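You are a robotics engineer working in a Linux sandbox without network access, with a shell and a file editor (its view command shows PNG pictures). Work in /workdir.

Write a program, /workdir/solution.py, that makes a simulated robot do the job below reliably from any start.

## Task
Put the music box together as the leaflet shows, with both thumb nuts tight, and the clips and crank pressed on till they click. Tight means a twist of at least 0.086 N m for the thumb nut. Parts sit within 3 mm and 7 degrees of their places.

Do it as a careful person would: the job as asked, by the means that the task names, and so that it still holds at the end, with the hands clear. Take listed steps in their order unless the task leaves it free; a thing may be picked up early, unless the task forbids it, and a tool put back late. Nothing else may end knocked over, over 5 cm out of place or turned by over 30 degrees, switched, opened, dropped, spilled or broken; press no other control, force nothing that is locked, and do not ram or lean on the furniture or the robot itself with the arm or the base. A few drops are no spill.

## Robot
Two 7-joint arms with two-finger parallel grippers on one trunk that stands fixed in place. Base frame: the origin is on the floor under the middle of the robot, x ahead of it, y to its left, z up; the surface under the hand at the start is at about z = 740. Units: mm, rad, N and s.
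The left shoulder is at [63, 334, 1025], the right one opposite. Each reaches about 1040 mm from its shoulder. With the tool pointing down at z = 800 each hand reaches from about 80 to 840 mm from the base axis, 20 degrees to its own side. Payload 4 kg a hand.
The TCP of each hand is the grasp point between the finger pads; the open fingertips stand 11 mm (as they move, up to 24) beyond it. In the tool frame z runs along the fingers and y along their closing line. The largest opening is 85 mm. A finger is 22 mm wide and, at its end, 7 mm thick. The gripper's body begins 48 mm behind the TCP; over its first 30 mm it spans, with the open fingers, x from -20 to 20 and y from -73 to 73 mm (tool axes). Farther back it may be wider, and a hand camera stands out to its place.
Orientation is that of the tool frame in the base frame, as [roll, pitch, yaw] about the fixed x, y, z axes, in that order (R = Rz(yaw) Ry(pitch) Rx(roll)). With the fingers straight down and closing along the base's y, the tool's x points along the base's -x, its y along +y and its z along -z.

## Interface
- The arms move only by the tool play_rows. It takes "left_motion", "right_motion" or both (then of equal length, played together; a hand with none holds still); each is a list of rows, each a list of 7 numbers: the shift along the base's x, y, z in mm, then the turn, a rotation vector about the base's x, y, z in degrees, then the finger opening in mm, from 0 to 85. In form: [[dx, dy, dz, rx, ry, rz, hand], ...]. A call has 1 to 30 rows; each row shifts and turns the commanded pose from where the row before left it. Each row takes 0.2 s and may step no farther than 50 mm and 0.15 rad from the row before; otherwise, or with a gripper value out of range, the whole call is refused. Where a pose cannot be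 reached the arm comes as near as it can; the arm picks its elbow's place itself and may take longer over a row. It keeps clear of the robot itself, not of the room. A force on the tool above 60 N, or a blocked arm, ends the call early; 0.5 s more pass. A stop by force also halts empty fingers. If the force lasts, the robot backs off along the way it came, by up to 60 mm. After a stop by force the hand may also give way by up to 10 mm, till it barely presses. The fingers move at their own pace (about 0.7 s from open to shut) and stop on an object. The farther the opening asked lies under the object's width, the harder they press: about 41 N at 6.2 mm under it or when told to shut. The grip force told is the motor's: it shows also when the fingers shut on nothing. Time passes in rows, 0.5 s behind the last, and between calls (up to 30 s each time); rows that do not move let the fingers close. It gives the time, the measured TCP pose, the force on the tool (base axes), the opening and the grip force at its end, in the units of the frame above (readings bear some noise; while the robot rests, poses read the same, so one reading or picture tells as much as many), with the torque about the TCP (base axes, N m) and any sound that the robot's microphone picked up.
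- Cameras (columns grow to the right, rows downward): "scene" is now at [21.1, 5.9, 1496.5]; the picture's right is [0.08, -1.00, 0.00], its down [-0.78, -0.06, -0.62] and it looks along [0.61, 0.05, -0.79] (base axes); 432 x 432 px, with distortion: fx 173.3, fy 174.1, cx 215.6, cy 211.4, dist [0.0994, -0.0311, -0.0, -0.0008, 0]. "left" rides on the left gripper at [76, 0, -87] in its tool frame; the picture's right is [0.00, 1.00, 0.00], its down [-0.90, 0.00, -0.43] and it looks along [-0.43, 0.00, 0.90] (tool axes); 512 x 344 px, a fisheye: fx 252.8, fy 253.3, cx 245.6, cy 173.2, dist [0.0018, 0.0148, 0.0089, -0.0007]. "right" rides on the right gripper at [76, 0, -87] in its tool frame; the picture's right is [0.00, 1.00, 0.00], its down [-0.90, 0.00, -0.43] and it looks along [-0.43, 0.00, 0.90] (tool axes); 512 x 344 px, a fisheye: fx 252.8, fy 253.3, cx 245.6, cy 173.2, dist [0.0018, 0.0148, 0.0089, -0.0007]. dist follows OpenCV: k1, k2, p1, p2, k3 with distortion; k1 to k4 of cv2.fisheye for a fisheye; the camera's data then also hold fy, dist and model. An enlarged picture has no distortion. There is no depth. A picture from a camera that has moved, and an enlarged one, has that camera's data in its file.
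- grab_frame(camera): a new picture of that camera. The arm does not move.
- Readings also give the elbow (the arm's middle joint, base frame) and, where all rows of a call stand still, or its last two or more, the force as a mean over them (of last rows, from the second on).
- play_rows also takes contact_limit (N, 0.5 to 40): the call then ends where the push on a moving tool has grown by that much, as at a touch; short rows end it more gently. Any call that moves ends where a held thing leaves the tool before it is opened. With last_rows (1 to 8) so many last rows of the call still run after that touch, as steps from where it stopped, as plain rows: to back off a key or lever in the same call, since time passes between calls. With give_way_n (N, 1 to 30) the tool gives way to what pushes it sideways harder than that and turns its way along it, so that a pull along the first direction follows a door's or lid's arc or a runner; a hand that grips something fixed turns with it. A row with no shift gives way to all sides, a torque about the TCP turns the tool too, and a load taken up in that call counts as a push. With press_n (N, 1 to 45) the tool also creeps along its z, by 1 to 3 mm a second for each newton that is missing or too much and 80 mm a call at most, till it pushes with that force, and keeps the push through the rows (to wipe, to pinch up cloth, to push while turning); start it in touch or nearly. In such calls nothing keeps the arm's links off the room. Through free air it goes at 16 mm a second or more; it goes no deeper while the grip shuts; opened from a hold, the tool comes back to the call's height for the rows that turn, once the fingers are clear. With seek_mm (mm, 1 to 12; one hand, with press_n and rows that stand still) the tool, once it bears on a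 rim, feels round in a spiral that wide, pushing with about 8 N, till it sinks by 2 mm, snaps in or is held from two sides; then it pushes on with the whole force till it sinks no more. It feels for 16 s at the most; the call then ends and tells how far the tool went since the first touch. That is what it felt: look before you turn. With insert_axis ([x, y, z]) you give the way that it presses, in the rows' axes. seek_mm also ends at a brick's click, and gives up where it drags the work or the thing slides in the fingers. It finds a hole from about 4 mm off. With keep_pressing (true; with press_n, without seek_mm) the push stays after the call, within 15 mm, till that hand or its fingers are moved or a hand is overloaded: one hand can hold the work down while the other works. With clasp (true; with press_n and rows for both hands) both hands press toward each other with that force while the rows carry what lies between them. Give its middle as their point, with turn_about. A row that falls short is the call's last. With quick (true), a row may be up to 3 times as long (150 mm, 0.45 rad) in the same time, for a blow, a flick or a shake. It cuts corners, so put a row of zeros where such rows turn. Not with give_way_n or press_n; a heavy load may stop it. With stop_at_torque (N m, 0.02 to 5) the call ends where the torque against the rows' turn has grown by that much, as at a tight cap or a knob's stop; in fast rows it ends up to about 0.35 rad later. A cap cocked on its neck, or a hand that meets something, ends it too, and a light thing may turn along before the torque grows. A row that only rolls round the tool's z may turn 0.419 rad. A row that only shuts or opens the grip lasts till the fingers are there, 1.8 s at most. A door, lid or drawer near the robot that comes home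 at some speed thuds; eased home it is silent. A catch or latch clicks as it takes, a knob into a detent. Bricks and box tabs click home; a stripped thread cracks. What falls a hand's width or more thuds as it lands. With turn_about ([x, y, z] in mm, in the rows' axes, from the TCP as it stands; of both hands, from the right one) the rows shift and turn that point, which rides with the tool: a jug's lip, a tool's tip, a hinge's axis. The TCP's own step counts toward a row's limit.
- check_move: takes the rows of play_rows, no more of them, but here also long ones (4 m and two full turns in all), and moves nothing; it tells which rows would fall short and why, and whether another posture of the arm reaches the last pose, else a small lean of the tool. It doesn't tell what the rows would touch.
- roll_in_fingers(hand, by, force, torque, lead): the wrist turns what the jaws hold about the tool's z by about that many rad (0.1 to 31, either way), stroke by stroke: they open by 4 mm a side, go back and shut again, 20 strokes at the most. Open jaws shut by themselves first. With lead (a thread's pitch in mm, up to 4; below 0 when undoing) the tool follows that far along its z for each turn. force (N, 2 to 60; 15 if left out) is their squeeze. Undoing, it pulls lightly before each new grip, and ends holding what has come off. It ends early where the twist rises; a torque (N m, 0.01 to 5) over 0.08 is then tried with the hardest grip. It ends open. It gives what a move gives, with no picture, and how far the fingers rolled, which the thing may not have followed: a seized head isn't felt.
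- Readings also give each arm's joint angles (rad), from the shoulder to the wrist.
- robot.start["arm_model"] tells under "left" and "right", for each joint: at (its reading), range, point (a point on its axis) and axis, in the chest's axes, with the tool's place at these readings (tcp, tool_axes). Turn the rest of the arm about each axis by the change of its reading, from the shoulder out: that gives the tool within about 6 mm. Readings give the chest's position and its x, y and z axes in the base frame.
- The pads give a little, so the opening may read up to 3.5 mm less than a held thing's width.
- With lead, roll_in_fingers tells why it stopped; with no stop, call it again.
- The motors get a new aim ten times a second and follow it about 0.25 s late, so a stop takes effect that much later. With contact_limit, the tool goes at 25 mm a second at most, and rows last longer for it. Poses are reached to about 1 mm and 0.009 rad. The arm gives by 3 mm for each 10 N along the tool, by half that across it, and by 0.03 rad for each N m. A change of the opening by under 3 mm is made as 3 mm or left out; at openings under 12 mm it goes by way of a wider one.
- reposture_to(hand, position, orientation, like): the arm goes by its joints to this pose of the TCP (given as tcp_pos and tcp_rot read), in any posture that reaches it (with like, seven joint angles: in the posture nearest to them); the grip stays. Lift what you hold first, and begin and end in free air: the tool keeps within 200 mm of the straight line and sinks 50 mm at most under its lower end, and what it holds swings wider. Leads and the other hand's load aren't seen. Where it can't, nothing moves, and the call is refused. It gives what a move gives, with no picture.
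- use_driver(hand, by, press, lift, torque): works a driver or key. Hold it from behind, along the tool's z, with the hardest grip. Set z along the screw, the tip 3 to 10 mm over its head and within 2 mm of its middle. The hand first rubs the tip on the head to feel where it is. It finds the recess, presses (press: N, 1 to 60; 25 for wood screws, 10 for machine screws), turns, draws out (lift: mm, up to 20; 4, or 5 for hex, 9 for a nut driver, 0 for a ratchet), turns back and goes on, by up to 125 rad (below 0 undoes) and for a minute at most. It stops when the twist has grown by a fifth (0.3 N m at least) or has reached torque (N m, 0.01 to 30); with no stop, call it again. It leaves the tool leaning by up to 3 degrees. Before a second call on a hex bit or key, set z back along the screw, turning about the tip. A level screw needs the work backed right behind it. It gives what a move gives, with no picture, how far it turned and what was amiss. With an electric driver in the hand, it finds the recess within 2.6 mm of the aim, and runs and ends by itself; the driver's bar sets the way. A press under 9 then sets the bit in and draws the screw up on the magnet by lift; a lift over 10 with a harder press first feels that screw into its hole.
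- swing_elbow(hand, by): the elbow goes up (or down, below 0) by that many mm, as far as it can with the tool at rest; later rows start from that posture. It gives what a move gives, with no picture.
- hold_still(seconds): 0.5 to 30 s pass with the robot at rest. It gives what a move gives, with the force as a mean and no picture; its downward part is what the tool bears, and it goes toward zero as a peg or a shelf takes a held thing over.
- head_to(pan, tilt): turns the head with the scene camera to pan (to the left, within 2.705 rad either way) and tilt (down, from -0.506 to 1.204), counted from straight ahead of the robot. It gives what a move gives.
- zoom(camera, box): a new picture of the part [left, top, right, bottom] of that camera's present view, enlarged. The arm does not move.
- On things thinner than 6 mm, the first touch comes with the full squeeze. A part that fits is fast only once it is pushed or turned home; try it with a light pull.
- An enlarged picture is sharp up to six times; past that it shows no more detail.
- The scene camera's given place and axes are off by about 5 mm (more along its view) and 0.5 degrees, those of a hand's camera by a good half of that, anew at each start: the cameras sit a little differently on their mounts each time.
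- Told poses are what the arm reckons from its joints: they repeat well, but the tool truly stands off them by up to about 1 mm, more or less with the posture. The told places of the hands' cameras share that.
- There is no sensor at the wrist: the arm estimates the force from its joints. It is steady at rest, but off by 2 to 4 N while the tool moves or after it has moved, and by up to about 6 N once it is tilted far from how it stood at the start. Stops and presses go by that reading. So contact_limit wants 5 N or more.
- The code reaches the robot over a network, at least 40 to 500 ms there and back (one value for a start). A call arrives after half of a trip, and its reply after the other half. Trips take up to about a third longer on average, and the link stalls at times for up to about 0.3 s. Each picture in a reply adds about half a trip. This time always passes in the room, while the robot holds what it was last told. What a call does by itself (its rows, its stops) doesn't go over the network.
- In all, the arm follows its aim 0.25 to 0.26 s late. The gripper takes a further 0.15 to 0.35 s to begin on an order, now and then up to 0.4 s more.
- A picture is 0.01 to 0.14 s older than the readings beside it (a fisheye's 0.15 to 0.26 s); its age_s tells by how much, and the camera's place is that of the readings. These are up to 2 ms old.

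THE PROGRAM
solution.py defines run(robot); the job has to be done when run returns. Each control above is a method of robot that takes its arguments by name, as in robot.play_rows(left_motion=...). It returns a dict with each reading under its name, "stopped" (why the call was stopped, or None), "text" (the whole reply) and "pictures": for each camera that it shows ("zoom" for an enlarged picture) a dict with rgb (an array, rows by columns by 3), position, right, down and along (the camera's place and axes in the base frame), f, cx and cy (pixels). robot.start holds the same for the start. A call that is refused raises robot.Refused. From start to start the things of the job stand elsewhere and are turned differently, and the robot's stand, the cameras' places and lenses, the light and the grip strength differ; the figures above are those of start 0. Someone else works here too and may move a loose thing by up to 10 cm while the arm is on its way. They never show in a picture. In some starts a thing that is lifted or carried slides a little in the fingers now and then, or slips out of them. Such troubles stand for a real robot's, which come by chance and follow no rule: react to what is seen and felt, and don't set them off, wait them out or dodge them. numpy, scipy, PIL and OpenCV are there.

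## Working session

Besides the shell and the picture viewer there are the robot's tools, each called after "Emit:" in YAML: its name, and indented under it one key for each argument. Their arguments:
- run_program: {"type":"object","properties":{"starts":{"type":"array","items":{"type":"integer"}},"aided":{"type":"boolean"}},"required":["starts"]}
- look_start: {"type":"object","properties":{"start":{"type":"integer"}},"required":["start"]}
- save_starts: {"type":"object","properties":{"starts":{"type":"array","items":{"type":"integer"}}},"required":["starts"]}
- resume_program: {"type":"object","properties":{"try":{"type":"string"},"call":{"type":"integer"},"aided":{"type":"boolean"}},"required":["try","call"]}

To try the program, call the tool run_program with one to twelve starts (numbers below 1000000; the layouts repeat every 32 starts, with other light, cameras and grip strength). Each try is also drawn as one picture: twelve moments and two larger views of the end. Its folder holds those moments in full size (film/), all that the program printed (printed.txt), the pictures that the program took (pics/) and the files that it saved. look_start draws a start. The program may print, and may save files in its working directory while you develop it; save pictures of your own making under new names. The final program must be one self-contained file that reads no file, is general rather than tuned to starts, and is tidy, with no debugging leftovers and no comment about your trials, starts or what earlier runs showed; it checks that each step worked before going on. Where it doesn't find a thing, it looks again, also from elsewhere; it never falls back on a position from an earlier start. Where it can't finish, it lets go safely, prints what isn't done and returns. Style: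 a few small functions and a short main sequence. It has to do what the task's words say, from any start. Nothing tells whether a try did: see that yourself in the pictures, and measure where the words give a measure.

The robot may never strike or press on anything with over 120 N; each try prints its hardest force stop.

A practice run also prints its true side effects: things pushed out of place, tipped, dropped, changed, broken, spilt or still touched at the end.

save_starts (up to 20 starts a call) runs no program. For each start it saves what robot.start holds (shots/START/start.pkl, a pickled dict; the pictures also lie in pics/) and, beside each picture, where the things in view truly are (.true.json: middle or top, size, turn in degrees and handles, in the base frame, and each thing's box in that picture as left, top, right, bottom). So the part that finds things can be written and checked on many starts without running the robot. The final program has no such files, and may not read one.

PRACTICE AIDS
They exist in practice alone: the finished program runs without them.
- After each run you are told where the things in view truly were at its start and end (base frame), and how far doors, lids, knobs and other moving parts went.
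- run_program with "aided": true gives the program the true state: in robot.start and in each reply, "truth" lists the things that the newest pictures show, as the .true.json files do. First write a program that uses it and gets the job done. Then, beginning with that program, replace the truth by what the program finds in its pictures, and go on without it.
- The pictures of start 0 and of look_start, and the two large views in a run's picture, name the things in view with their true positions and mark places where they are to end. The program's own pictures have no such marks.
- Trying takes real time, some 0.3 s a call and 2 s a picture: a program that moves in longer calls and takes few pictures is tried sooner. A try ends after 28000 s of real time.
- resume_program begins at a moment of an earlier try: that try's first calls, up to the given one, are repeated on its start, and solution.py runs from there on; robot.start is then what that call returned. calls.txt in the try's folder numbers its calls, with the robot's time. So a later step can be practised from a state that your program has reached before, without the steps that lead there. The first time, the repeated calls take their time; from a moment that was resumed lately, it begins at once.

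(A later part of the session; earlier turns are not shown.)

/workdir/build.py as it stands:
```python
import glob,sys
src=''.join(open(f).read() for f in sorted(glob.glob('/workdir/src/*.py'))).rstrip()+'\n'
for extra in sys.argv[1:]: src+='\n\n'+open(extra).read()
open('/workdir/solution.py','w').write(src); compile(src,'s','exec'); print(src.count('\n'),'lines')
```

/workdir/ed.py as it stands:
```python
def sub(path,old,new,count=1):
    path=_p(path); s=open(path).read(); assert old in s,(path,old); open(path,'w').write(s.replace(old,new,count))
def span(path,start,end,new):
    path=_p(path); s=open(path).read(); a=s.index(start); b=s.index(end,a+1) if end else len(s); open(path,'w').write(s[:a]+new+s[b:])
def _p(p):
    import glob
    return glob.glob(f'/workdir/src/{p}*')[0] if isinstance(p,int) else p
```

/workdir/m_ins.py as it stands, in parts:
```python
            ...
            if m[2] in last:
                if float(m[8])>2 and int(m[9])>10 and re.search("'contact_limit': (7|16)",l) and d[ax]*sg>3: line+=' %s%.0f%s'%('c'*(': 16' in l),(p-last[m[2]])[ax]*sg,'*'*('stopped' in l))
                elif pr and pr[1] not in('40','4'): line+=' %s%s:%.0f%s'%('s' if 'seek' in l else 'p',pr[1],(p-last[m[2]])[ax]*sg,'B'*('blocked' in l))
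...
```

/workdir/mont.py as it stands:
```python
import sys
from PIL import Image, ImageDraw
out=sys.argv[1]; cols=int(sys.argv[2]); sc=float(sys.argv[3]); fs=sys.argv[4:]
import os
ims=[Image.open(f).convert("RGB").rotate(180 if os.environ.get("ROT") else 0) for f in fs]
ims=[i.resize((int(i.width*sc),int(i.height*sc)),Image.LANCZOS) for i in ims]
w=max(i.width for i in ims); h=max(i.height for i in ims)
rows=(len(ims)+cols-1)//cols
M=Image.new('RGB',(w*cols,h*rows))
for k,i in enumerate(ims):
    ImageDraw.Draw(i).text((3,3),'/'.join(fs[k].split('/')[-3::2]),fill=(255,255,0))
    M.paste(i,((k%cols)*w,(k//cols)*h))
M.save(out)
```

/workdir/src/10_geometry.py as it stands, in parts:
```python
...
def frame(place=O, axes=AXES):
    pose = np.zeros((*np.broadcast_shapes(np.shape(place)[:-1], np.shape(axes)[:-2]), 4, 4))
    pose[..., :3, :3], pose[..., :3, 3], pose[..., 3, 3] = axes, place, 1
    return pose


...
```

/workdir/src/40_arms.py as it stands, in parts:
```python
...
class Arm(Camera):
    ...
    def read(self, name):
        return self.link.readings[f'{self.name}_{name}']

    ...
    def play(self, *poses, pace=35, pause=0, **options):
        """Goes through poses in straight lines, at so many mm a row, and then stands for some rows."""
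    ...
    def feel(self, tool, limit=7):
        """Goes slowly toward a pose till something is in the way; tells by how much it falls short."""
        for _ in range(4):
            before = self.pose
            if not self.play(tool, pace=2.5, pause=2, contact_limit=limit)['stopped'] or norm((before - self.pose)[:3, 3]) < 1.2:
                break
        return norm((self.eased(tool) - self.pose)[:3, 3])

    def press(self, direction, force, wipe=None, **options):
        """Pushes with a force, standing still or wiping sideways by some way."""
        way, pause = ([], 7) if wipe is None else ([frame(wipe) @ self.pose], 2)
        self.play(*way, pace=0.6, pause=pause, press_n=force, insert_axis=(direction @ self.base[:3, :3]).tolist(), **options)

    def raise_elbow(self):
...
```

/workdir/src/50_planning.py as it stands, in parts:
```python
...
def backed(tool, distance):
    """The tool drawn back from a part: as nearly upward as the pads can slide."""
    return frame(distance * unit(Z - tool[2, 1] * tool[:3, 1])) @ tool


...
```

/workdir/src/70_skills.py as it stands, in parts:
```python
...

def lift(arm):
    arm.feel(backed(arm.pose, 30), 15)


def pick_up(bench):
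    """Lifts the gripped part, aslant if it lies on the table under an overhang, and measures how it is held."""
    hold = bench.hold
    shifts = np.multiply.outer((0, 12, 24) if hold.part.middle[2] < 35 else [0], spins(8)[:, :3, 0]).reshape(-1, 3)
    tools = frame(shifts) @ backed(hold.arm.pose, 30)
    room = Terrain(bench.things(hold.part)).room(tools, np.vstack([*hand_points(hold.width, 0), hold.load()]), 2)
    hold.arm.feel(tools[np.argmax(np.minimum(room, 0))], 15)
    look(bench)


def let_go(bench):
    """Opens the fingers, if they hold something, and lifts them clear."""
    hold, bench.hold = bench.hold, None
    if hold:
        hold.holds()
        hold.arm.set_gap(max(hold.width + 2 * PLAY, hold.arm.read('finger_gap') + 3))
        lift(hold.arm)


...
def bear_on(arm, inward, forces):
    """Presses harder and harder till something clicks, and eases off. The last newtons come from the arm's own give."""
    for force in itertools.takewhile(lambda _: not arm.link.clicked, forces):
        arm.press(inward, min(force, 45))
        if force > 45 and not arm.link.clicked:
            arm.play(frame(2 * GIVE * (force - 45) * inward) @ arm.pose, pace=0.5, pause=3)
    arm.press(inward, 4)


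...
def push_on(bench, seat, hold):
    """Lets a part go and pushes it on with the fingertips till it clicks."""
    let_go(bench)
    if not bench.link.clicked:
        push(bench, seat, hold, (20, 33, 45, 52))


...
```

```bash
cd /workdir && S() { sed -n "$2p" runs/049_start$1/log.txt | sed "s/, 'insert_axis': \[[^]]*\]//; s/'stopped': 'stopped in row [0-9]* ([a-z]* hand): //; s/ dj[0-9.]*//; s/'contact_limit'/cl/; s/the force on the tool changed by as much as */touch/; s/  */ /g" | cut -c1-170; }; grep -n "stopped" runs/049_start111/log.txt | grep -v 'changed by\|twist' | cut -c1-250; S 111 165,200; echo; S 153 415,445
```

```text
98:105 l play n7 d[0. 0. 0.] -> [18.62 13.65 76.71] F[-0.2 -0.6  2.3] g31.5/37 dj0.57 {'press_n': 10, 'insert_axis': [5.104494546138381e-13, 2.2736073130265145e-13, -1.0000000000000004], 'seek_mm': 2.5} {'stopped': 'stopped in row 7 (left hand): it s
181:185 l play n7 d[0. 0. 0.] -> [ 20.81 -64.18 112.81] F[0.  0.  5.7] g0.0/27 dj0.41 {'press_n': 45, 'insert_axis': [5.186393200077658e-13, 2.4248298758669246e-13, -1.0000000000000007]} {'stopped': 'stopped in row 7 (left hand): the arm was blocked;
182:186 l play n7 d[0. 0. 0.] -> [ 24.26 -68.71 109.51] F[ 2.4 -0.9  1.4] g0.0/24 dj0.46 {'press_n': 45, 'insert_axis': [5.186393200077658e-13, 2.4248298758669246e-13, -1.0000000000000007]} {'stopped': 'stopped in row 7 (left hand): the force on the 
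 d48 match clip 0.93 at [ 20.95 -63.7 88.56] moved [-0. 0.04 0.07] [ 0.2 0. -0.03]
 d49 match case 0.80 at [ 1.53 -1.07 43.16] moved [0.43 0.24 0.66] [-0.11 0.07 -0.02]
171 l play n2 d[-1.75 0.39 -0.89] -> [ 19.44 -42.16 98.81] F[1.3 1.1 0.7] g33.5/37 
172 l play n7 d[ 0. 0. -9.] -> [ 19.84 -42.07 89.71] F[0.5 4.1 2.3] g33.5/37 {cl: 7} 
173 l play n7 d[0. 0. 0.] -> [ 19.94 -42.17 89.21] F[-4.2 7.9 16. ] g33.5/37 {'press_n': 16} 
174 l play n7 d[0. 0. 0.] -> [ 19.93 -42.37 89.01] F[-7.1 9.2 24.6] g33.5/37 {'press_n': 24} 
175 l play n7 d[0. 0. 0.] -> [ 19.93 -42.57 89.41] F[-1. 5.1 4.3] g33.5/37 {'press_n': 4} 
176 l play n3 d[0. 0. 0.] -> [ 19.73 -42.46 89.51] F[1.2 1.5 0.8] g40.8/0 
177 l play n14 d[ 0.13 0. 30. ] -> [ 19.23 -42.76 116.11] F[1.2 1.1 0.9] g40.8/0 {cl: 15} 
178 l play n3 d[ 0.07 0. 16.29] -> [ 19.43 -42.56 132.51] F[2.1 0.7 0. ] g40.8/0 
179 l play n3 d[0. 0. 0.] -> [ 19.53 -42.46 132.51] F[2.2 0.7 0.2] g0.0/25 
180 l play n8 d[ -1.18 -18.31 -7.7 ] -> [ 18.24 -61.05 124.91] F[0.6 0.3 2.5] g0.0/24 
181 l play n10 d[ -0.08 0.29 -18.6 ] -> [ 18.04 -61.45 113.41] F[0.9 0.5 2.9] g0.0/27 {cl: 7} {touch'}
182 l play n5 d[ 0.12 0.69 -7.1 ] -> [ 18.24 -61.35 113.41] F[0.9 1.2 3.6] g0.0/27 {cl: 7} {touchw'}
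183 l play n7 d[0. 0. 0.] -> [ 19.13 -61.96 112.51] F[-5.9 4.8 19.3] g0.0/27 {'press_n': 20} 
184 l play n7 d[0. 0. 0.] -> [ 19.13 -62.36 112.21] F[-11.2 8.6 32.6] g0.0/27 {'press_n': 33} 
185 l play n7 d[0. 0. 0.] -> [ 20.81 -64.18 112.81] F[0. 0. 5.7] g0.0/27 {'press_n': 45} {the arm was blocked; the commanded pose is no', 'stops so far': 1}
186 l play n7 d[0. 0. 0.] -> [ 24.26 -68.71 109.51] F[ 2.4 -0.9 1.4] g0.0/24 {'press_n': 45} {the force on the tool passed its limit at 61 ', 'stops so far': '2, the hard
187 l play n8 d[ 0. 0. -2.1] -> [ 24.16 -68.71 107.81] F[ 2.2 -1.7 2.2] g0.0/24 {'stops so far': '2, the hardest at 61 N'}
188 l play n7 d[0. 0. 0.] -> [ 24.26 -68.71 104.71] F[ 1.8 -1.3 1.5] g0.0/24 {'press_n': 4} {'stops so far': '2, the hardest at 61 N'}
189 l play n5 d[-0. -0. 20.] -> [ 24.56 -68.82 124.81] F[-0.3 -0.7 0.6] g0.0/24 {'stops so far': '2, the hardest at 61 N'}
190 l play n7 d[-15.72 88.08 73.92] -> [ 9.58 19.24 198.41] F[-0.2 -1.5 1.3] g0.0/25 {'stops so far': '2, the hardest at 61 N'}
191 l play n3 d[0. 0. 0.] -> [ 9.78 19.34 198.31] F[-0.2 -1.4 1.1] g84.8/0 {'stops so far': '2, the hardest at 61 N'}
193 l play n6 d[-68.2 -48.91 -2.38] -> [-58.73 -29.24 196.01] F[ 1.3 -1.3 1.8] g84.8/0 {'stops so far': '2, the hardest at 61 N'}
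 d50 match case 0.80 at [ 1.34 -1.38 43.1 ] moved [-0.13 -0.23 0.6 ] [-0.09 0.2 0.16]
 d51 match clip 0.82 at [ 19.71 -56.73 77.33] moved [-0. 6.56 -0.01] [-4.85 0.1 2.44]
196 l play n7 d[35.6 -9.59 20.19] -> [-23.64 -39.41 215.51] F[ 1.4 -2.7 0.3] g84.8/0 {'stops so far': '2, the hardest at 61 N'}
198 l play n6 d[-53.45 -54.61 -33.24] -> [-77. -93.46 182.01] F[ 0.7 -1.5 0.8] g84.8/0 {'stops so far': '2, the hardest at 61 N'}
 d52 match case 0.77 at [ 1. -0.98 42.35] moved [-0.18 0.47 -0.15] [-0.22 -0.14 -0.06]
 d53 match clip 0.85 at [ 19.52 -56.56 76.44] moved [ 0.43 6.28 -0.77] [-5.18 0.35 2.14]
TROUBLE the bearing clip is not in its seat
201 l play n14 d[-8.44 -8.66 27.46] -> [ -85.39 -101.67 210.31] F[ 1.2 -0.5 0.2] g84.8/0 {cl: 15} {'stops so far': '2, the hardest at 61 N'}
202 l play n10 d[ 53.4 205.01 96.99] -> [-30.45 102.97 308.31] F[ 1.3 -1.6 1.7] g84.8/0 {'stops so far': '2, the hardest at 61 N'}
204 l play n6 d[-67.58 -49.19 -3.81] -> [-98.36 54.68 303.61] F[ 0.2 -0.5 0.9] g84.8/0 {'stops so far': '2, the hardest at 61 N'}
 d54 match case 0.86 at [ 1.15 -1.86 42.46] moved [ 0.04 -0.71 -0.04] [-0.32 -0.21 -0.06]
206 l repo n1 d[0 0 0] -> [-372.55 591.87 290.91] F[2.2 1.3 0.5] g84.8/0 {'stops so far': '2, the hardest at 61 N'}

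414 r play n12 d[-47.23 -6.53 -98.23] -> [-136.73 -2.5 30.21] F[1.3 1.2 1.5] g54.1/30 
415 l play n3 d[0. 0. 0.] -> [-331.57 591.04 290.48] F[-0.8 0.4 0.4] g0.0/18 
416 l play n23 d[ 389.91 -497.88 -171.79] -> [ 9.78 58.39 118.48] F[-1.8 -1. -2. ] g0.0/18 
417 l play n7 d[ 0.01 0.32 -10.79] -> [ 9.88 59.49 110.58] F[-3.7 -0.8 1.5] g0.0/21 {cl: 7} {touchw'}
418 l play n4 d[ 0.01 -0.78 -2.89] -> [ 9.88 59.49 110.48] F[-5.3 0.9 5.4] g0.0/22 {cl: 7} 
419 l play n7 d[0. 0. 0.] -> [ 9.37 59.44 109.68] F[-21. 7.6 40.8] g0.0/21 {'press_n': 40} 
420 l play n8 d[-3.15 1.14 -0. ] -> [ 9.37 59.44 109.58] F[-15.6 5.4 40.2] g0.0/21 {'press_n': 40, 'keep_pressing': True} 
 d118 match drawer 0.74 at [-125.99 -2.04 22.58] moved [-0.3 -0.05 0.26] [-0.22 0.06 -0.3 ]
 d119 match case 0.88 at [-3.88 -0.48 43.29] moved [-1.4 -0.49 0.79] [ 0.24 0.05 -0.11]
425 r play n3 d[9.01 0.35 0.5 ] -> [-127.39 -2.47 30.71] F[0.5 2.1 0.3] g54.1/31 
 d120 match drawer 0.75 at [-116.06 -2.14 22.45] moved [-0.05 0.01 0.16] [ 0.16 0.01 -0.04]
 d121 match case 0.38 at [-3.37 1.17 44.11] moved [0.55 1.47 1.61] [ 0.1 -0.35 0.5 ]
 d122 match case 0.13 at [-44.16 -3.65 42.5 ] moved [-40.23 -3.35 -0. ] [0.5 0.07 2.09]
 d123 match case 0.28 at [-29.48 -20.86 43.99] moved [-25.56 -20.57 1.49] [-0.26 -0.04 26.28]
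TROUBLE the case is not to be seen
430 l play n5 d[-0. -0. 30.] -> [ 8.51 59.92 110.48] F[ 0.2 -1.9 4.8] g0.0/21 
431 l play n5 d[ 1.1 -0.6 29.1] -> [ 8.15 59.25 136.18] F[-3.3 -0.5 -0.1] g0.0/18 
432 l play n2 d[1.4 0.1 3.4] -> [ 9.51 58.72 140.28] F[-1.9 -1.5 0.3] g0.0/18 
433 l play n6 d[-14.1 149.34 80. ] -> [ 9.56 209.28 219.48] F[-2.1 -0.2 0.4] g0.0/18 
434 l repo n1 d[0 0 0] -> [-331.5 590.73 291.38] F[0.1 0. 0.3] g0.0/18 
435 r play n14 d[ 0.05 -0.46 30. ] -> [-128. -2.52 61.11] F[0.9 3.1 0.7] g54.1/31 {cl: 15} 
436 r swin n1 d[0 0 0] -> [-127.92 -2.72 61.31] F[ 2.3 2.3 -0.4] g54.1/31 {'by': 36.702913017356195} 
437 r play n27 d[ 11.25 -103.5 -8.96] -> [-126.12 -107.16 51.31] F[0.6 0.8 0.1] g54.1/31 
 d124 match drawer 0.75 at [-137.84 -107.37 42.76] moved [-0.14 -0.05 -0.3 ] [-0.42 0.2 0.18]
439 r play n2 d[-0.24 0.26 -8.62] -> [-125.9 -106.98 42.41] F[2.1 1.9 0. ] g54.1/30 
440 r play n11 d[ -0.44 0.06 -21.72] -> [-125.99 -106.87 22.51] F[0.9 1.4 1.9] g54.1/31 {cl: 7} 
441 r play n3 d[0. 0. 0.] -> [-125.99 -106.77 21.41] F[ 0.1 1.8 -0.5] g61.1/0 
442 r play n14 d[ 0. -0.01 30. ] -> [-125.97 -106.57 51.41] F[ 1.7 1. -1.2] g61.1/0 {cl: 15} 
443 r play n12 d[ 2.81 139.36 251.16] -> [-110.12 31.55 302.71] F[ 1.1 5.4 -0.8] g61.1/0 
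444 r play n3 d[0. 0. 0.] -> [-110.13 31.45 302.71] F[ 1.2 5.4 -0.9] g85.3/0 
446 r play n6 d[ 22.15 -80.52 2.67] -> [-96.29 -50.71 305.01] F[ 1. 3.4 -1.3] g85.3/0 
```

```bash
cd /workdir && S() { sed -n "$2p" runs/049_start$1/log.txt | sed "s/, 'insert_axis': \[[^]]*\]//; s/'stopped': 'stopped in row [0-9]* ([a-z]* hand): //; s/ dj[0-9.]*//; s/'contact_limit'/cl/; s/the force on the tool changed by as much as */touch/; s/  */ /g" | cut -c1-150; }; S 112 458,494; echo; S 116 421,429; rm -f v/a.png; python3 mont.py v/a.png 3 0.7 runs/049_start153/d1{19,21}.jpg runs/049_start112/d1{25,26,28,32}.jpg
```

```text
 d122 match case 0.91 at [-1.41 -0.12 41.76] moved [ 0.36 -0.45 -0.74] [ 0.18 0.01 -0.1 ]
458 r play n6 d[ -2.94 -22.65 -68.15] -> [ 12.22 -174.87 59.15] F[ 0.8 0.9 -0.7] g12.9/33 
459 l play n3 d[0. 0. 0.] -> [-310.56 500.54 291.31] F[ 1.2 -0.5 1.7] g0.0/27 
460 l play n21 d[ 312.58 -458.74 -170.99] -> [ 17.6 52.83 120.51] F[1.7 0.6 1.6] g0.0/26 
461 l play n7 d[ -0.32 -0.24 -11.19] -> [ 17. 52.81 112.01] F[1.3 0.9 3.4] g0.0/23 {cl: 7} {touchw'}
462 l play n4 d[ 0.28 -0.24 -2.69] -> [ 17. 52.81 111.91] F[-0.4 1.4 7.3] g0.0/22 {cl: 7} 
463 l play n7 d[0. 0. 0.] -> [ 17.2 52.92 111.41] F[-12.3 7.2 40.5] g0.0/23 {'press_n': 40} 
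464 l play n6 d[-1.84 1.08 0. ] -> [ 17.2 52.92 111.41] F[-8.2 5.2 39.2] g0.0/23 {'press_n': 40, 'keep_pressing': True} 
 d123 match crank 0.90 at [ 13.7 -156.64 58.23] moved [ 0.08 -0.01 -0.02] [-0.1 -0.17 -0.4 ]
 d124 match case 0.95 at [-0.71 -0.84 39.68] moved [ 0.71 -0.85 -2.82] [ 0.47 0.01 -0.18]
467 r play n3 d[ 1.96 7.6 -3.83] -> [ 14.07 -167.1 55.85] F[ 0.4 1.2 -1.7] g12.9/33 
 d125 match crank 0.87 at [ 15.75 -148.76 54.14] moved [ 0.02 -0.05 0.01] [ 0.02 -0.05 -0.14]
 d126 match case 0.96 at [-0.81 -0.52 39.75] moved [-0.1 -0.02 -2.75] [ 0.28 -0.17 -0.13]
470 r play n2 d[-0.93 0.5 1.5 ] -> [ 13.16 -167.03 57.45] F[ 1.3 0.1 -1.1] g12.9/33 
471 r play n9 d[ 0.69 13.98 0. ] -> [ 13.41 -153.02 57.85] F[ 1.9 0.4 -2.6] g12.9/33 {cl: 7} 
472 r play n3 d[0. 0. 0.] -> [ 13.6 -152.91 57.45] F[0.7 1.4 0. ] g19.5/0 
473 r play n14 d[-2.96 0.17 29.85] -> [ 10.81 -153.1 87.65] F[ 1.5 1.4 -0.3] g19.5/0 {cl: 15} 
474 r play n5 d[-3.53 0.2 35.56] -> [ 7.82 -153.6 123.15] F[ 0. 0.6 -0.9] g19.5/0 
475 r play n3 d[0. 0. 0.] -> [ 7.61 -153.41 122.95] F[-0.3 0.8 -1.1] g0.0/26 
476 r play n7 d[ 6.75 -14.79 -43.63] -> [ 14.69 -167.68 79.55] F[ 1.1 1.3 -0.7] g0.0/27 
477 r play n10 d[ 1.06 18.18 -0.23] -> [ 15.3 -149.75 79.75] F[ 1.2 -0.9 -1.1] g0.0/23 {cl: 7} 
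478 r play n5 d[ -0.99 -19.98 -0. ] -> [ 14.82 -168.58 79.45] F[ 0.6 1.5 -1.1] g0.0/27 
479 l play n5 d[-0. -0. 30.] -> [ 15.38 53.46 115.51] F[1.7 1.7 0.4] g0.0/27 
480 l play n5 d[ 2.4 -1.1 26. ] -> [ 18.01 52.45 141.71] F[0.8 1.3 0.3] g0.0/26 
481 l play n6 d[ 5.05 149.91 80. ] -> [ 18.05 202.93 221.71] F[0.5 1.6 2. ] g0.0/27 
482 l repo n1 d[0 0 0] -> [-310.68 501.04 291.61] F[2.9 0.1 1.1] g0.0/26 
483 r swin n1 d[0 0 0] -> [ 15.62 -168.75 79.05] F[ 0.8 0.8 -1.6] g0.0/26 {'by': 38.75283028003719} 
484 r play n9 d[ 33.56 35.41 111.52] -> [ 47.16 -132.8 191.45] F[ 0.8 1.4 -0.6] g0.0/27 
485 r play n3 d[0. 0. 0.] -> [ 47.06 -132.9 191.05] F[ 0.8 1.2 -0.4] g85.1/0 
487 r play n6 d[-82.21 -9.75 -6.12] -> [ -35. -144.6 184.75] F[ 1.2 1.1 -0.6] g85.1/0 
 d127 match case 0.82 at [-0.78 -0.76 41.6 ] moved [-0.09 -0.45 -0.9 ] [-0.19 -0. 0.3 ]
 d128 match crank 0.35 at [ 21.06 -127.84 59.51] moved [5.18 5.16 2.03] [-3.85 -2.9 -0.01]
490 r play n30 d[-13.32 9.89 -6.01] -> [ -48.36 -133.83 179.25] F[1.3 0.2 0.3] g85.1/0 
492 r play n6 d[68.21 46.44 8.41] -> [ 17.79 -85.44 187.35] F[ 0.3 -0.3 0.6] g85.1/0 
 d129 match case 0.82 at [-1.21 0.03 42.24] moved [-0.43 0.93 -0.26] [ 0.01 0.54 -0.15]
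 d130 match crank 0.36 at [ 20.87 -111.55 58.37] moved [ 5.62 20.77 1.2 ] [ 3.15 -3.88 1.69]
TROUBLE the crank is not in its seat

418 l repo n1 d[0 0 0] -> [-285.57 637.87 289.89] F[-0.8 -0.3 0.2] g84.7/0 
419 r play n3 d[0. 0. 0.] -> [-254.48 -478.81 289.85] F[-1. -0.4 -0.1] g32.5/0 
420 r play n27 d[ 164.97 742.3 -218.77] -> [-108.09 266.91 71.45] F[-3.5 1.2 -4.2] g32.5/0 
 d122 match nut 0.88 at [-117.58 290.95 12.53] moved [2.79 2.49 0.64] [ 0.23 -0. -0.24]
422 r play n2 d[ -1.15 3.16 -14.53] -> [-109.58 269.97 57.35] F[-3.5 0.9 -3.3] g32.5/0 
423 r play n15 d[ -5.52 0.34 -29.87] -> [-114.48 269.94 26.95] F[-3.2 1.3 -3. ] g32.5/0 {cl: 7} 
424 r play n3 d[0. 0. 0.] -> [-114.48 269.94 26.95] F[-3.8 1.2 -3.4] g0.0/24 
425 r play n3 d[0. 0. 0.] -> [-114.38 269.95 27.05] F[-3.7 1.2 -3.6] g28.7/0 
TROUBLE the fingers missed the thumb nut
```

View /workdir/v/a.png

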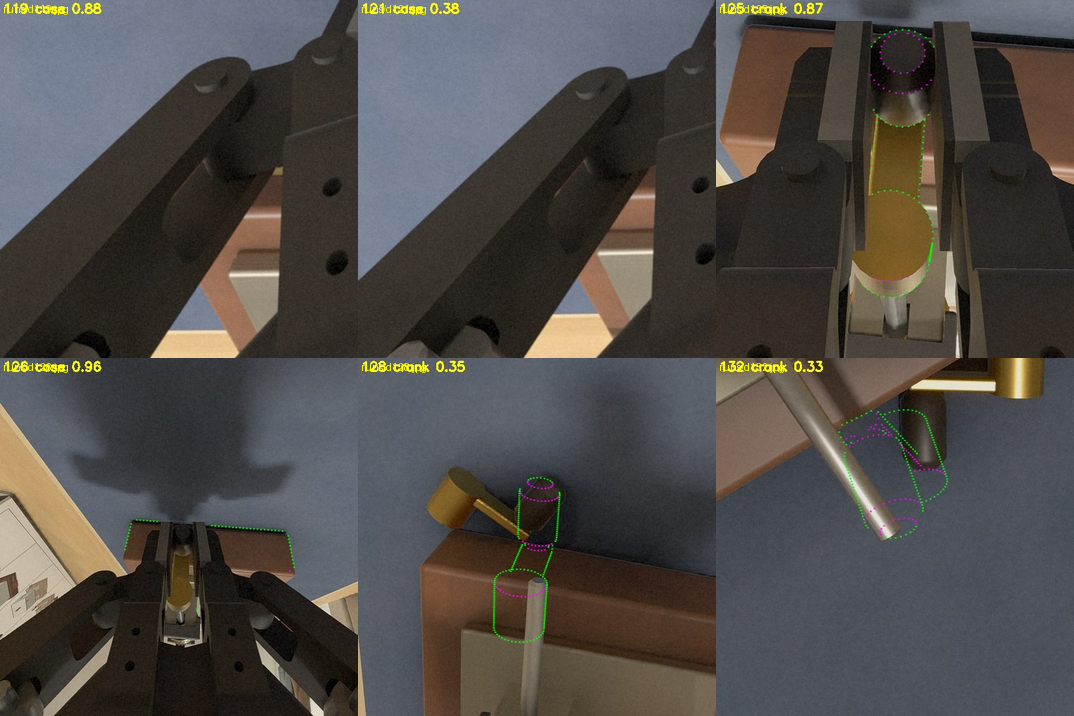

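```bash
cd /workdir && S() { sed -n "$2p" runs/049_start$1/log.txt | sed "s/, 'insert_axis': \[[^]]*\]//; s/'stopped': 'stopped in row [0-9]* ([a-z]* hand): //; s/ dj[0-9.]*//; s/'contact_limit'/cl/; s/the force on the tool changed by as much as */touch/; s/  */ /g" | cut -c1-150; }; S 116 385,445 | grep 'PLAN\| d1\|TROU'; S 112 495,560 | grep 'PLAN\|crank\|TROU' | head -8
```

```text
 d116 match case 0.85 at [-0.91 0.25 42.31] moved [-1.51 -0.89 -0.19] [-0.15 0.08 0.08]
 d117 match nut 0.85 at [-34.61 16.09 79.46] moved [ 0.1 -0.27 0.05] [-1.19 -0.71 0. ]
PLAN thumb nut cost 7.19 left w22 last=False from [129. 240. 3.] tilts 15 15 end [-120. 289. 11.] cpu 51
 d118 match nut 0.91 at [128.88 240.21 3.65] moved [-0.23 0.21 0.18] [ 0. -0.01 -0.28]
 d119 match nut 0.96 at [128.64 239.95 34.46] moved [ 0.23 -0.35 0.16] [ 0.01 0.27 -0.08]
 d120 match nut 0.97 at [-120.64 288.64 41.24] moved [-0.03 -0.05 0.16] [ 0.05 -0. -0.04]
 d121 recognise nut 0.87 at [-120.36 288.46 11.89] moved [-0.24 -0.74 -0.07] [-0.13 0. 0.05]
PLAN thumb nut cost 5.66 right w22 last=False from [-120. 288. 12.] tilts 61 30 end [-132. 0. 8.] cpu 79
 d122 match nut 0.88 at [-117.58 290.95 12.53] moved [2.79 2.49 0.64] [ 0.23 -0. -0.24]
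TROUBLE the fingers missed the thumb nut
 d123 match case 0.85 at [ 1.37 1.41 43.19] moved [2.34 1.27 0.69] [-0.31 -0.26 -0.04]
 d124 recognise nut 0.88 at [-115.28 299.09 12.94] moved [2.31 8.13 0.41] [ 0.11 -0.45 71.18]
PLAN thumb nut cost 4.65 left w22 last=False from [-115. 299. 13.] tilts 30 60 end [-124. 131. 8.] cpu 92
 d125 match nut 0.90 at [-115. 298.8 11.6] moved [ 0.28 -0.3 -1.33] [ 0.19 0.52 -0.29]
 d132 recognise crank 0.33 at [ 22.85 -115.98 61.02] moved [ 7.61 16.33 3.85] [ 10.3 159.21 -69.73]
 d133 recognise crank 0.79 at [ 45.9 -123.37 5.87] moved [-0.35 -0.82 0.31] [0.18 1.84 0.2 ]
PLAN crank cost 9.16 right w17.2 last=False from [ 46. -123. 6.] tilts 4 0 end [ -23. -258. 8.] cpu 27
 d134 match crank 0.92 at [ 45.4 -123.39 5.89] moved [-0.51 -0.02 0.03] [1.96 0.84 0.19]
 d135 match crank 0.93 at [ 44.58 -123.56 35.74] moved [-0.15 -0.1 0.02] [-1.16 -0.67 0.09]
 d136 match crank 0.95 at [ -46.13 -262.95 37.16] moved [-0.07 -0.02 0.07] [-0.22 0.49 0.05]
 d137 recognise crank 0.86 at [ -45.23 -261.93 7.08] moved [ 0.48 -0.03 0.14] [-2.68 -2.27 -0.81]
PLAN crank cost 4.83 right w12.8 last=True from [ -45. -262. 7.] tilts 11 45 end [ 14. -115. 70.] cpu 29
```

```bash
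cd /workdir && for f in runs/0{20,21,46,49}_*/log.txt; do awk '/===== fill crank/{p=1} /===== fill clear/{p=0} p' $f > /tmp/c.txt; echo "$(echo $f | cut -c6-17) $(grep 'last=True' /tmp/c.txt | head -1 | sed 's/.*cost [0-9.]* //; s/last.*tilts//; s/end.*//') lift $(grep -A1 'n3 d\[0. 0. 0.\].* g[12][0-9]\.[0-9]/[01] ' /tmp/c.txt | grep "limit': 15" | grep -- '-1[2-6][0-9]\.' | head -1 | sed 's/.* d\[/[/; s/ g.*//; s/  */ /g') $(grep -c 'not in its seat' /tmp/c.txt)"; done | sort -k3,3 -k5,5n
```

```text
020_start50/  lift  0
046_start99/  lift  0
020_start19/ right w12.8  31 30  lift [ 0.69 0.07 29.99] -> [ 22.25 -147.4 90.66] F[-0.4 0.1 -1.5] 0
020_start35/ right w12.8  30 30  lift [ 0.79 -0.03 29.99] -> [ 17.43 -150.57 89.32] F[-1.4 1.4 1.5] 0
020_start36/ right w12.8  30 30  lift [-4.41 13.96 26.19] -> [-147.13 -64.73 58.58] F[ 2.4 2.7 -2.9] 0
020_start40/ right w12.8  31 30  lift  0
020_start44/ right w12.8  32 30  lift  0
020_start48/ right w12.8  31 30  lift [-0.26 0.28 30. ] -> [-120.63 -106.77 57.96] F[ 1. -0.1 0.6] 0
021_start38/ right w12.8  31 30  lift  0
021_start41/ right w12.8  30 30  lift [-0.9 0. 29.99] -> [ 12.9 -153.6 86.53] F[ 1.2 1.2 -0.3] 0
021_start42/ right w12.8  31 30  lift  0
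021_start43/ right w12.8  31 30  lift [-0.28 0.02 30. ] -> [ 17.58 -149.55 88.36] F[-0.3 -1.9 -1.9] 0
021_start46/ right w12.8  31 30  lift [ 0.02 0.41 30. ] -> [-123.9 -117.22 55.53] F[-0.8 -0.9 -0.3] 0
021_start47/ right w12.8  31 30  lift [-0.98 0. 29.98] -> [ 18.95 -154.11 89.71] F[ 0.1 1.7 -1.6] 0
021_start51/ right w12.8  31 30  lift [ 2.39 0.2 29.9 ] -> [ 21.36 -151.2 86.2 ] F[-0.9 -0.7 2.3] 1
046_start100 right w12.8  37 30  lift [-0.04 0. 30. ] -> [ 25.78 -161.61 96.6 ] F[ 0.7 0.6 -1.5] 0
046_start102 right w12.8  31 30  lift [ 0.15 0. 30. ] -> [ 20.75 -148.53 89.03] F[ 3.9 1.5 -2.4] 0
046_start104 right w12.8  30 30  lift [-0.15 -0.01 30. ] -> [ 19.86 -151.39 90.52] F[ 0.5 0.2 -2. ] 0
046_start105 right w12.8  31 30  lift [ 0.64 0.01 29.99] -> [ 19.64 -150.69 88.44] F[-0.3 -2.3 -0.6] 0
046_start106 right w12.8  30 30  lift [-0.59 -0.03 29.99] -> [ 21.18 -152.41 88.89] F[ 1.2 -0.5 -2. ] 0
046_start107 right w12.8  31 30  lift [ 0.02 -0. 30. ] -> [ 19.36 -155.8 86.95] F[-1. 0.4 0.5] 0
049_start108 right w12.8  32 30  lift [ 0.46 -0.01 30. ] -> [ 25.64 -149.16 89.21] F[-1.2 1.9 0. ] 0
049_start110 right w12.8  30 30  lift [-0.84 -0.8 29.98] -> [-134.14 135.51 58.82] F[-2.1 0.1 -0.6] 0
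049_start111 right w12.8  31 30  lift [ 0.64 0. 29.99] -> [ 21.97 -153.7 87.93] F[ 0.3 1.5 -0.7] 0
049_start112 right w12.8  31 30  lift [ 0.05 1.06 29.98] -> [-138.6 -21.33 57.95] F[ 0.6 0.7 -0.6] 1
049_start115 right w12.8  31 30  lift [-0.04 -0. 30. ] -> [ 17.96 -149.97 89.2 ] F[-1.1 -2.1 -0.3] 0
049_start116 right w12.8  31 30  lift [ 0.33 -0.01 30. ] -> [ 18.77 -150.89 86.95] F[-1.6 -1.1 -1.7] 0
049_start99/ right w12.8  31 30  lift [ 1.44 -0.08 29.97] -> [ 15.92 -146.38 88.95] F[-2.5 -0.6 -0.6] 0
021_start39/ right w12.8  36 33  lift [-1.83 0.12 29.94] -> [ 19.61 -156.19 85.79] F[ 1. 0.8 -1.6] 0
046_start103 right w12.8  43 33  lift [ 7.74 -0.8 28.97] -> [ 45.36 -156.42 91.94] F[-0.2 0.8 -1.1] 0
046_start121 right w12.8  31 33  lift [-8.68 -0.83 28.7 ] -> [ 12.71 -152.01 89.31] F[-0.2 -0.1 0.1] 0
049_start131 right w12.8  30 33  lift [-7.85 0.31 28.95] -> [ 16.04 -151.18 88.06] F[ 0.5 -0.2 -3. ] 0
049_start153 right w12.8  31 33  lift [-7.4 -0.78 29.06] -> [ 14.47 -152.17 88.11] F[ 1.2 2.1 -1.7] 0
020_start37/ right w12.8  39 45  lift  0
021_start45/ right w12.8  15 45  lift  0
046_start101 right w12.8  39 45  lift [ 0.33 -0. 30. ] -> [ 11.1 -157.95 86.71] F[ 2.2 -3.9 -1.3] 0
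049_start109 right w12.8  15 45  lift [-0.48 0.03 30. ] -> [ 18.17 -154.29 85.94] F[-2.9 -0.3 -0.1] 0
049_start120 right w12.8  15 47  lift [-7.66 0.12 29.01] -> [ 15.92 -158.71 86.9 ] F[-0.3 3.8 -0.3] 0
021_start82/ right w16.0  30 30  lift [-0.59 -0.01 29.99] -> [ 20.7 -132.06 114.33] F[-2.5 1.2 -1.7] 0
020_start17/ right w16.0  15 45  lift [-0.12 -0.01 30. ] -> [ 19.84 -138.64 109.93] F[-0.6 0.9 0.9] 0
020_start32/ right w16.0  16 45  lift [-0.63 -0.04 29.99] -> [ 15.89 -135.12 114.29] F[ 1.1 0.1 -0.6] 0
020_start33/ right w16.0  16 45  lift [ 0.29 0. 30. ] -> [ 16.66 -135.09 114.63] F[-0.1 0. -0.4] 0
020_start34/ right w16.0  16 45  lift [ 0.12 -0. 30. ] -> [ 18.99 -135.94 116.23] F[ 0. -1.1 -2.5] 0
021_start49/ right w16.0  15 45  lift [-2.77 -0.35 29.87] -> [ 17.01 -136.21 109.18] F[-0.2 -3.1 -0.2] 0
021_start66/ right w16.0  16 45  lift [-0.03 0. 30. ] -> [ 18.98 -134.17 114.65] F[-0.3 -0.1 -3.7] 0
046_start114 right w16.0  16 45  lift [ 0.96 0.01 29.98] -> [ 20.62 -134.15 114.72] F[ 1. -1.6 -1.2] 0
046_start98/ right w16.0  16 45  lift [ 1.07 -0.02 29.98] -> [ 20.18 -133.56 116.47] F[ 1.3 0.2 -0.1] 0
049_start113 right w16.0  16 45  lift [-0.29 -0.03 30. ] -> [ 19.49 -140.03 110.15] F[-2. -0.7 1. ] 0
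```

```bash
cd /workdir && grep -H "press_n" runs/04[69]_*/log.txt | grep -v seek_mm | grep "'stopped'" | sed "s/, 'insert_axis': \[[^]]*\]//; s/runs.//; s/.log.txt//" | cut -c1-230; python3 - <<'EOF'
from ed import *
sub(70,'''def lift(arm):
    arm.feel(backed(arm.pose, 30), 15)''','''def lift(arm, aside=O):
    arm.feel(frame(aside) @ backed(arm.pose, 30), 15)''')
sub(70,"    hold.arm.feel(tools[np.argmax(np.minimum(room, 0))], 15)\n","    lift(hold.arm, shifts[np.argmax(np.minimum(room, 0))])\n")
sub(70,"def let_go(bench):","def let_go(bench, aside=O):")
sub(70,"""hold.arm.read('finger_gap') + 3))
        lift(hold.arm)""","""hold.arm.read('finger_gap') + 3))
        lift(hold.arm, aside)""")
sub(70,'''    """Lets a part go and pushes it on with the fingertips till it clicks."""
    let_go(bench)
''','''    """Lets a part go and pushes it on with the fingertips till it clicks."""
    let_go(bench, -12 * seat.inward * Y)    # from the crank's handle, the fingers have to pass its hub
''')
sub(70,'''    for force in itertools.takewhile(lambda _: not arm.link.clicked, forces):
        arm.press(inward, min(force, 45))
''','''    for force in forces:
        if arm.link.clicked or arm.press(inward, min(force, 45)):
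            break
''')
sub(40,'''        """Pushes with a force, standing still or wiping sideways by some way."""
        way, pause = ([], 7) if wipe is None else ([frame(wipe) @ self.pose], 2)
        self.play(*way, pace=0.6, pause=pause, press_n=force, insert_axis=(direction @ self.base[:3, :3]).tolist(), **options)
''','''        """Pushes with a force, standing still or wiping sideways by some way; tells why it was stopped, if it was."""
        way, pause = ([], 7) if wipe is None else ([frame(wipe) @ self.pose], 2)
        axis = (direction @ self.base[:3, :3]).tolist()
        return self.play(*way, pace=0.6, pause=pause, press_n=force, insert_axis=axis, **options)['stopped']
''')
EOF
awk 'length>130' src/*.py
```

```text
046_start98:460 r play n7 d[0. 0. 0.] -> [  27.67 -148.22   79.97] F[-0.6 -4.7  4.5] g0.0/24 dj0.28 {'press_n': 45} {'stopped': 'stopped in row 7 (right hand): the arm was blocked; the commanded pose is n', 'heard': 'snap', 'stops
049_start111:185 l play n7 d[0. 0. 0.] -> [ 20.81 -64.18 112.81] F[0.  0.  5.7] g0.0/27 dj0.41 {'press_n': 45} {'stopped': 'stopped in row 7 (left hand): the arm was blocked; the commanded pose is no', 'stops so far': 1}
049_start111:186 l play n7 d[0. 0. 0.] -> [ 24.26 -68.71 109.51] F[ 2.4 -0.9  1.4] g0.0/24 dj0.46 {'press_n': 45} {'stopped': 'stopped in row 7 (left hand): the force on the tool passed its limit at 61 ', 'stops so far': '2, the h
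049_start99:484 r play n7 d[0. 0. 0.] -> [  26.45 -147.37   79.45] F[-2.1 -3.7  3.5] g0.0/27 dj0.75 {'press_n': 45} {'stopped': 'stopped in row 7 (right hand): the arm was blocked; the commanded pose is n', 'heard': 'snap', 'stops
```

```bash
cd /workdir && python3 build.py dbg.py && python3 -m pyflakes solution.py 2>/dev/null | head; python3 -c "import ast;ast.parse(open('solution.py').read());print('ok')"; sed -n '/^def pick_up/,/^def set_down/p' src/70_skills.py
```

```text
1991 lines
ok
def pick_up(bench):
    """Lifts the gripped part, aslant if it lies on the table under an overhang, and measures how it is held."""
    hold = bench.hold
    shifts = np.multiply.outer((0, 12, 24) if hold.part.middle[2] < 35 else [0], spins(8)[:, :3, 0]).reshape(-1, 3)
    tools = frame(shifts) @ backed(hold.arm.pose, 30)
    room = Terrain(bench.things(hold.part)).room(tools, np.vstack([*hand_points(hold.width, 0), hold.load()]), 2)
    lift(hold.arm, shifts[np.argmax(np.minimum(room, 0))])
    look(bench)


def let_go(bench, aside=O):
    """Opens the fingers, if they hold something, and lifts them clear."""
    hold, bench.hold = bench.hold, None
    if hold:
        hold.holds()
        hold.arm.set_gap(max(hold.width + 2 * PLAY, hold.arm.read('finger_gap') + 3))
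        lift(hold.arm, aside)


def set_down(bench, rest):
```

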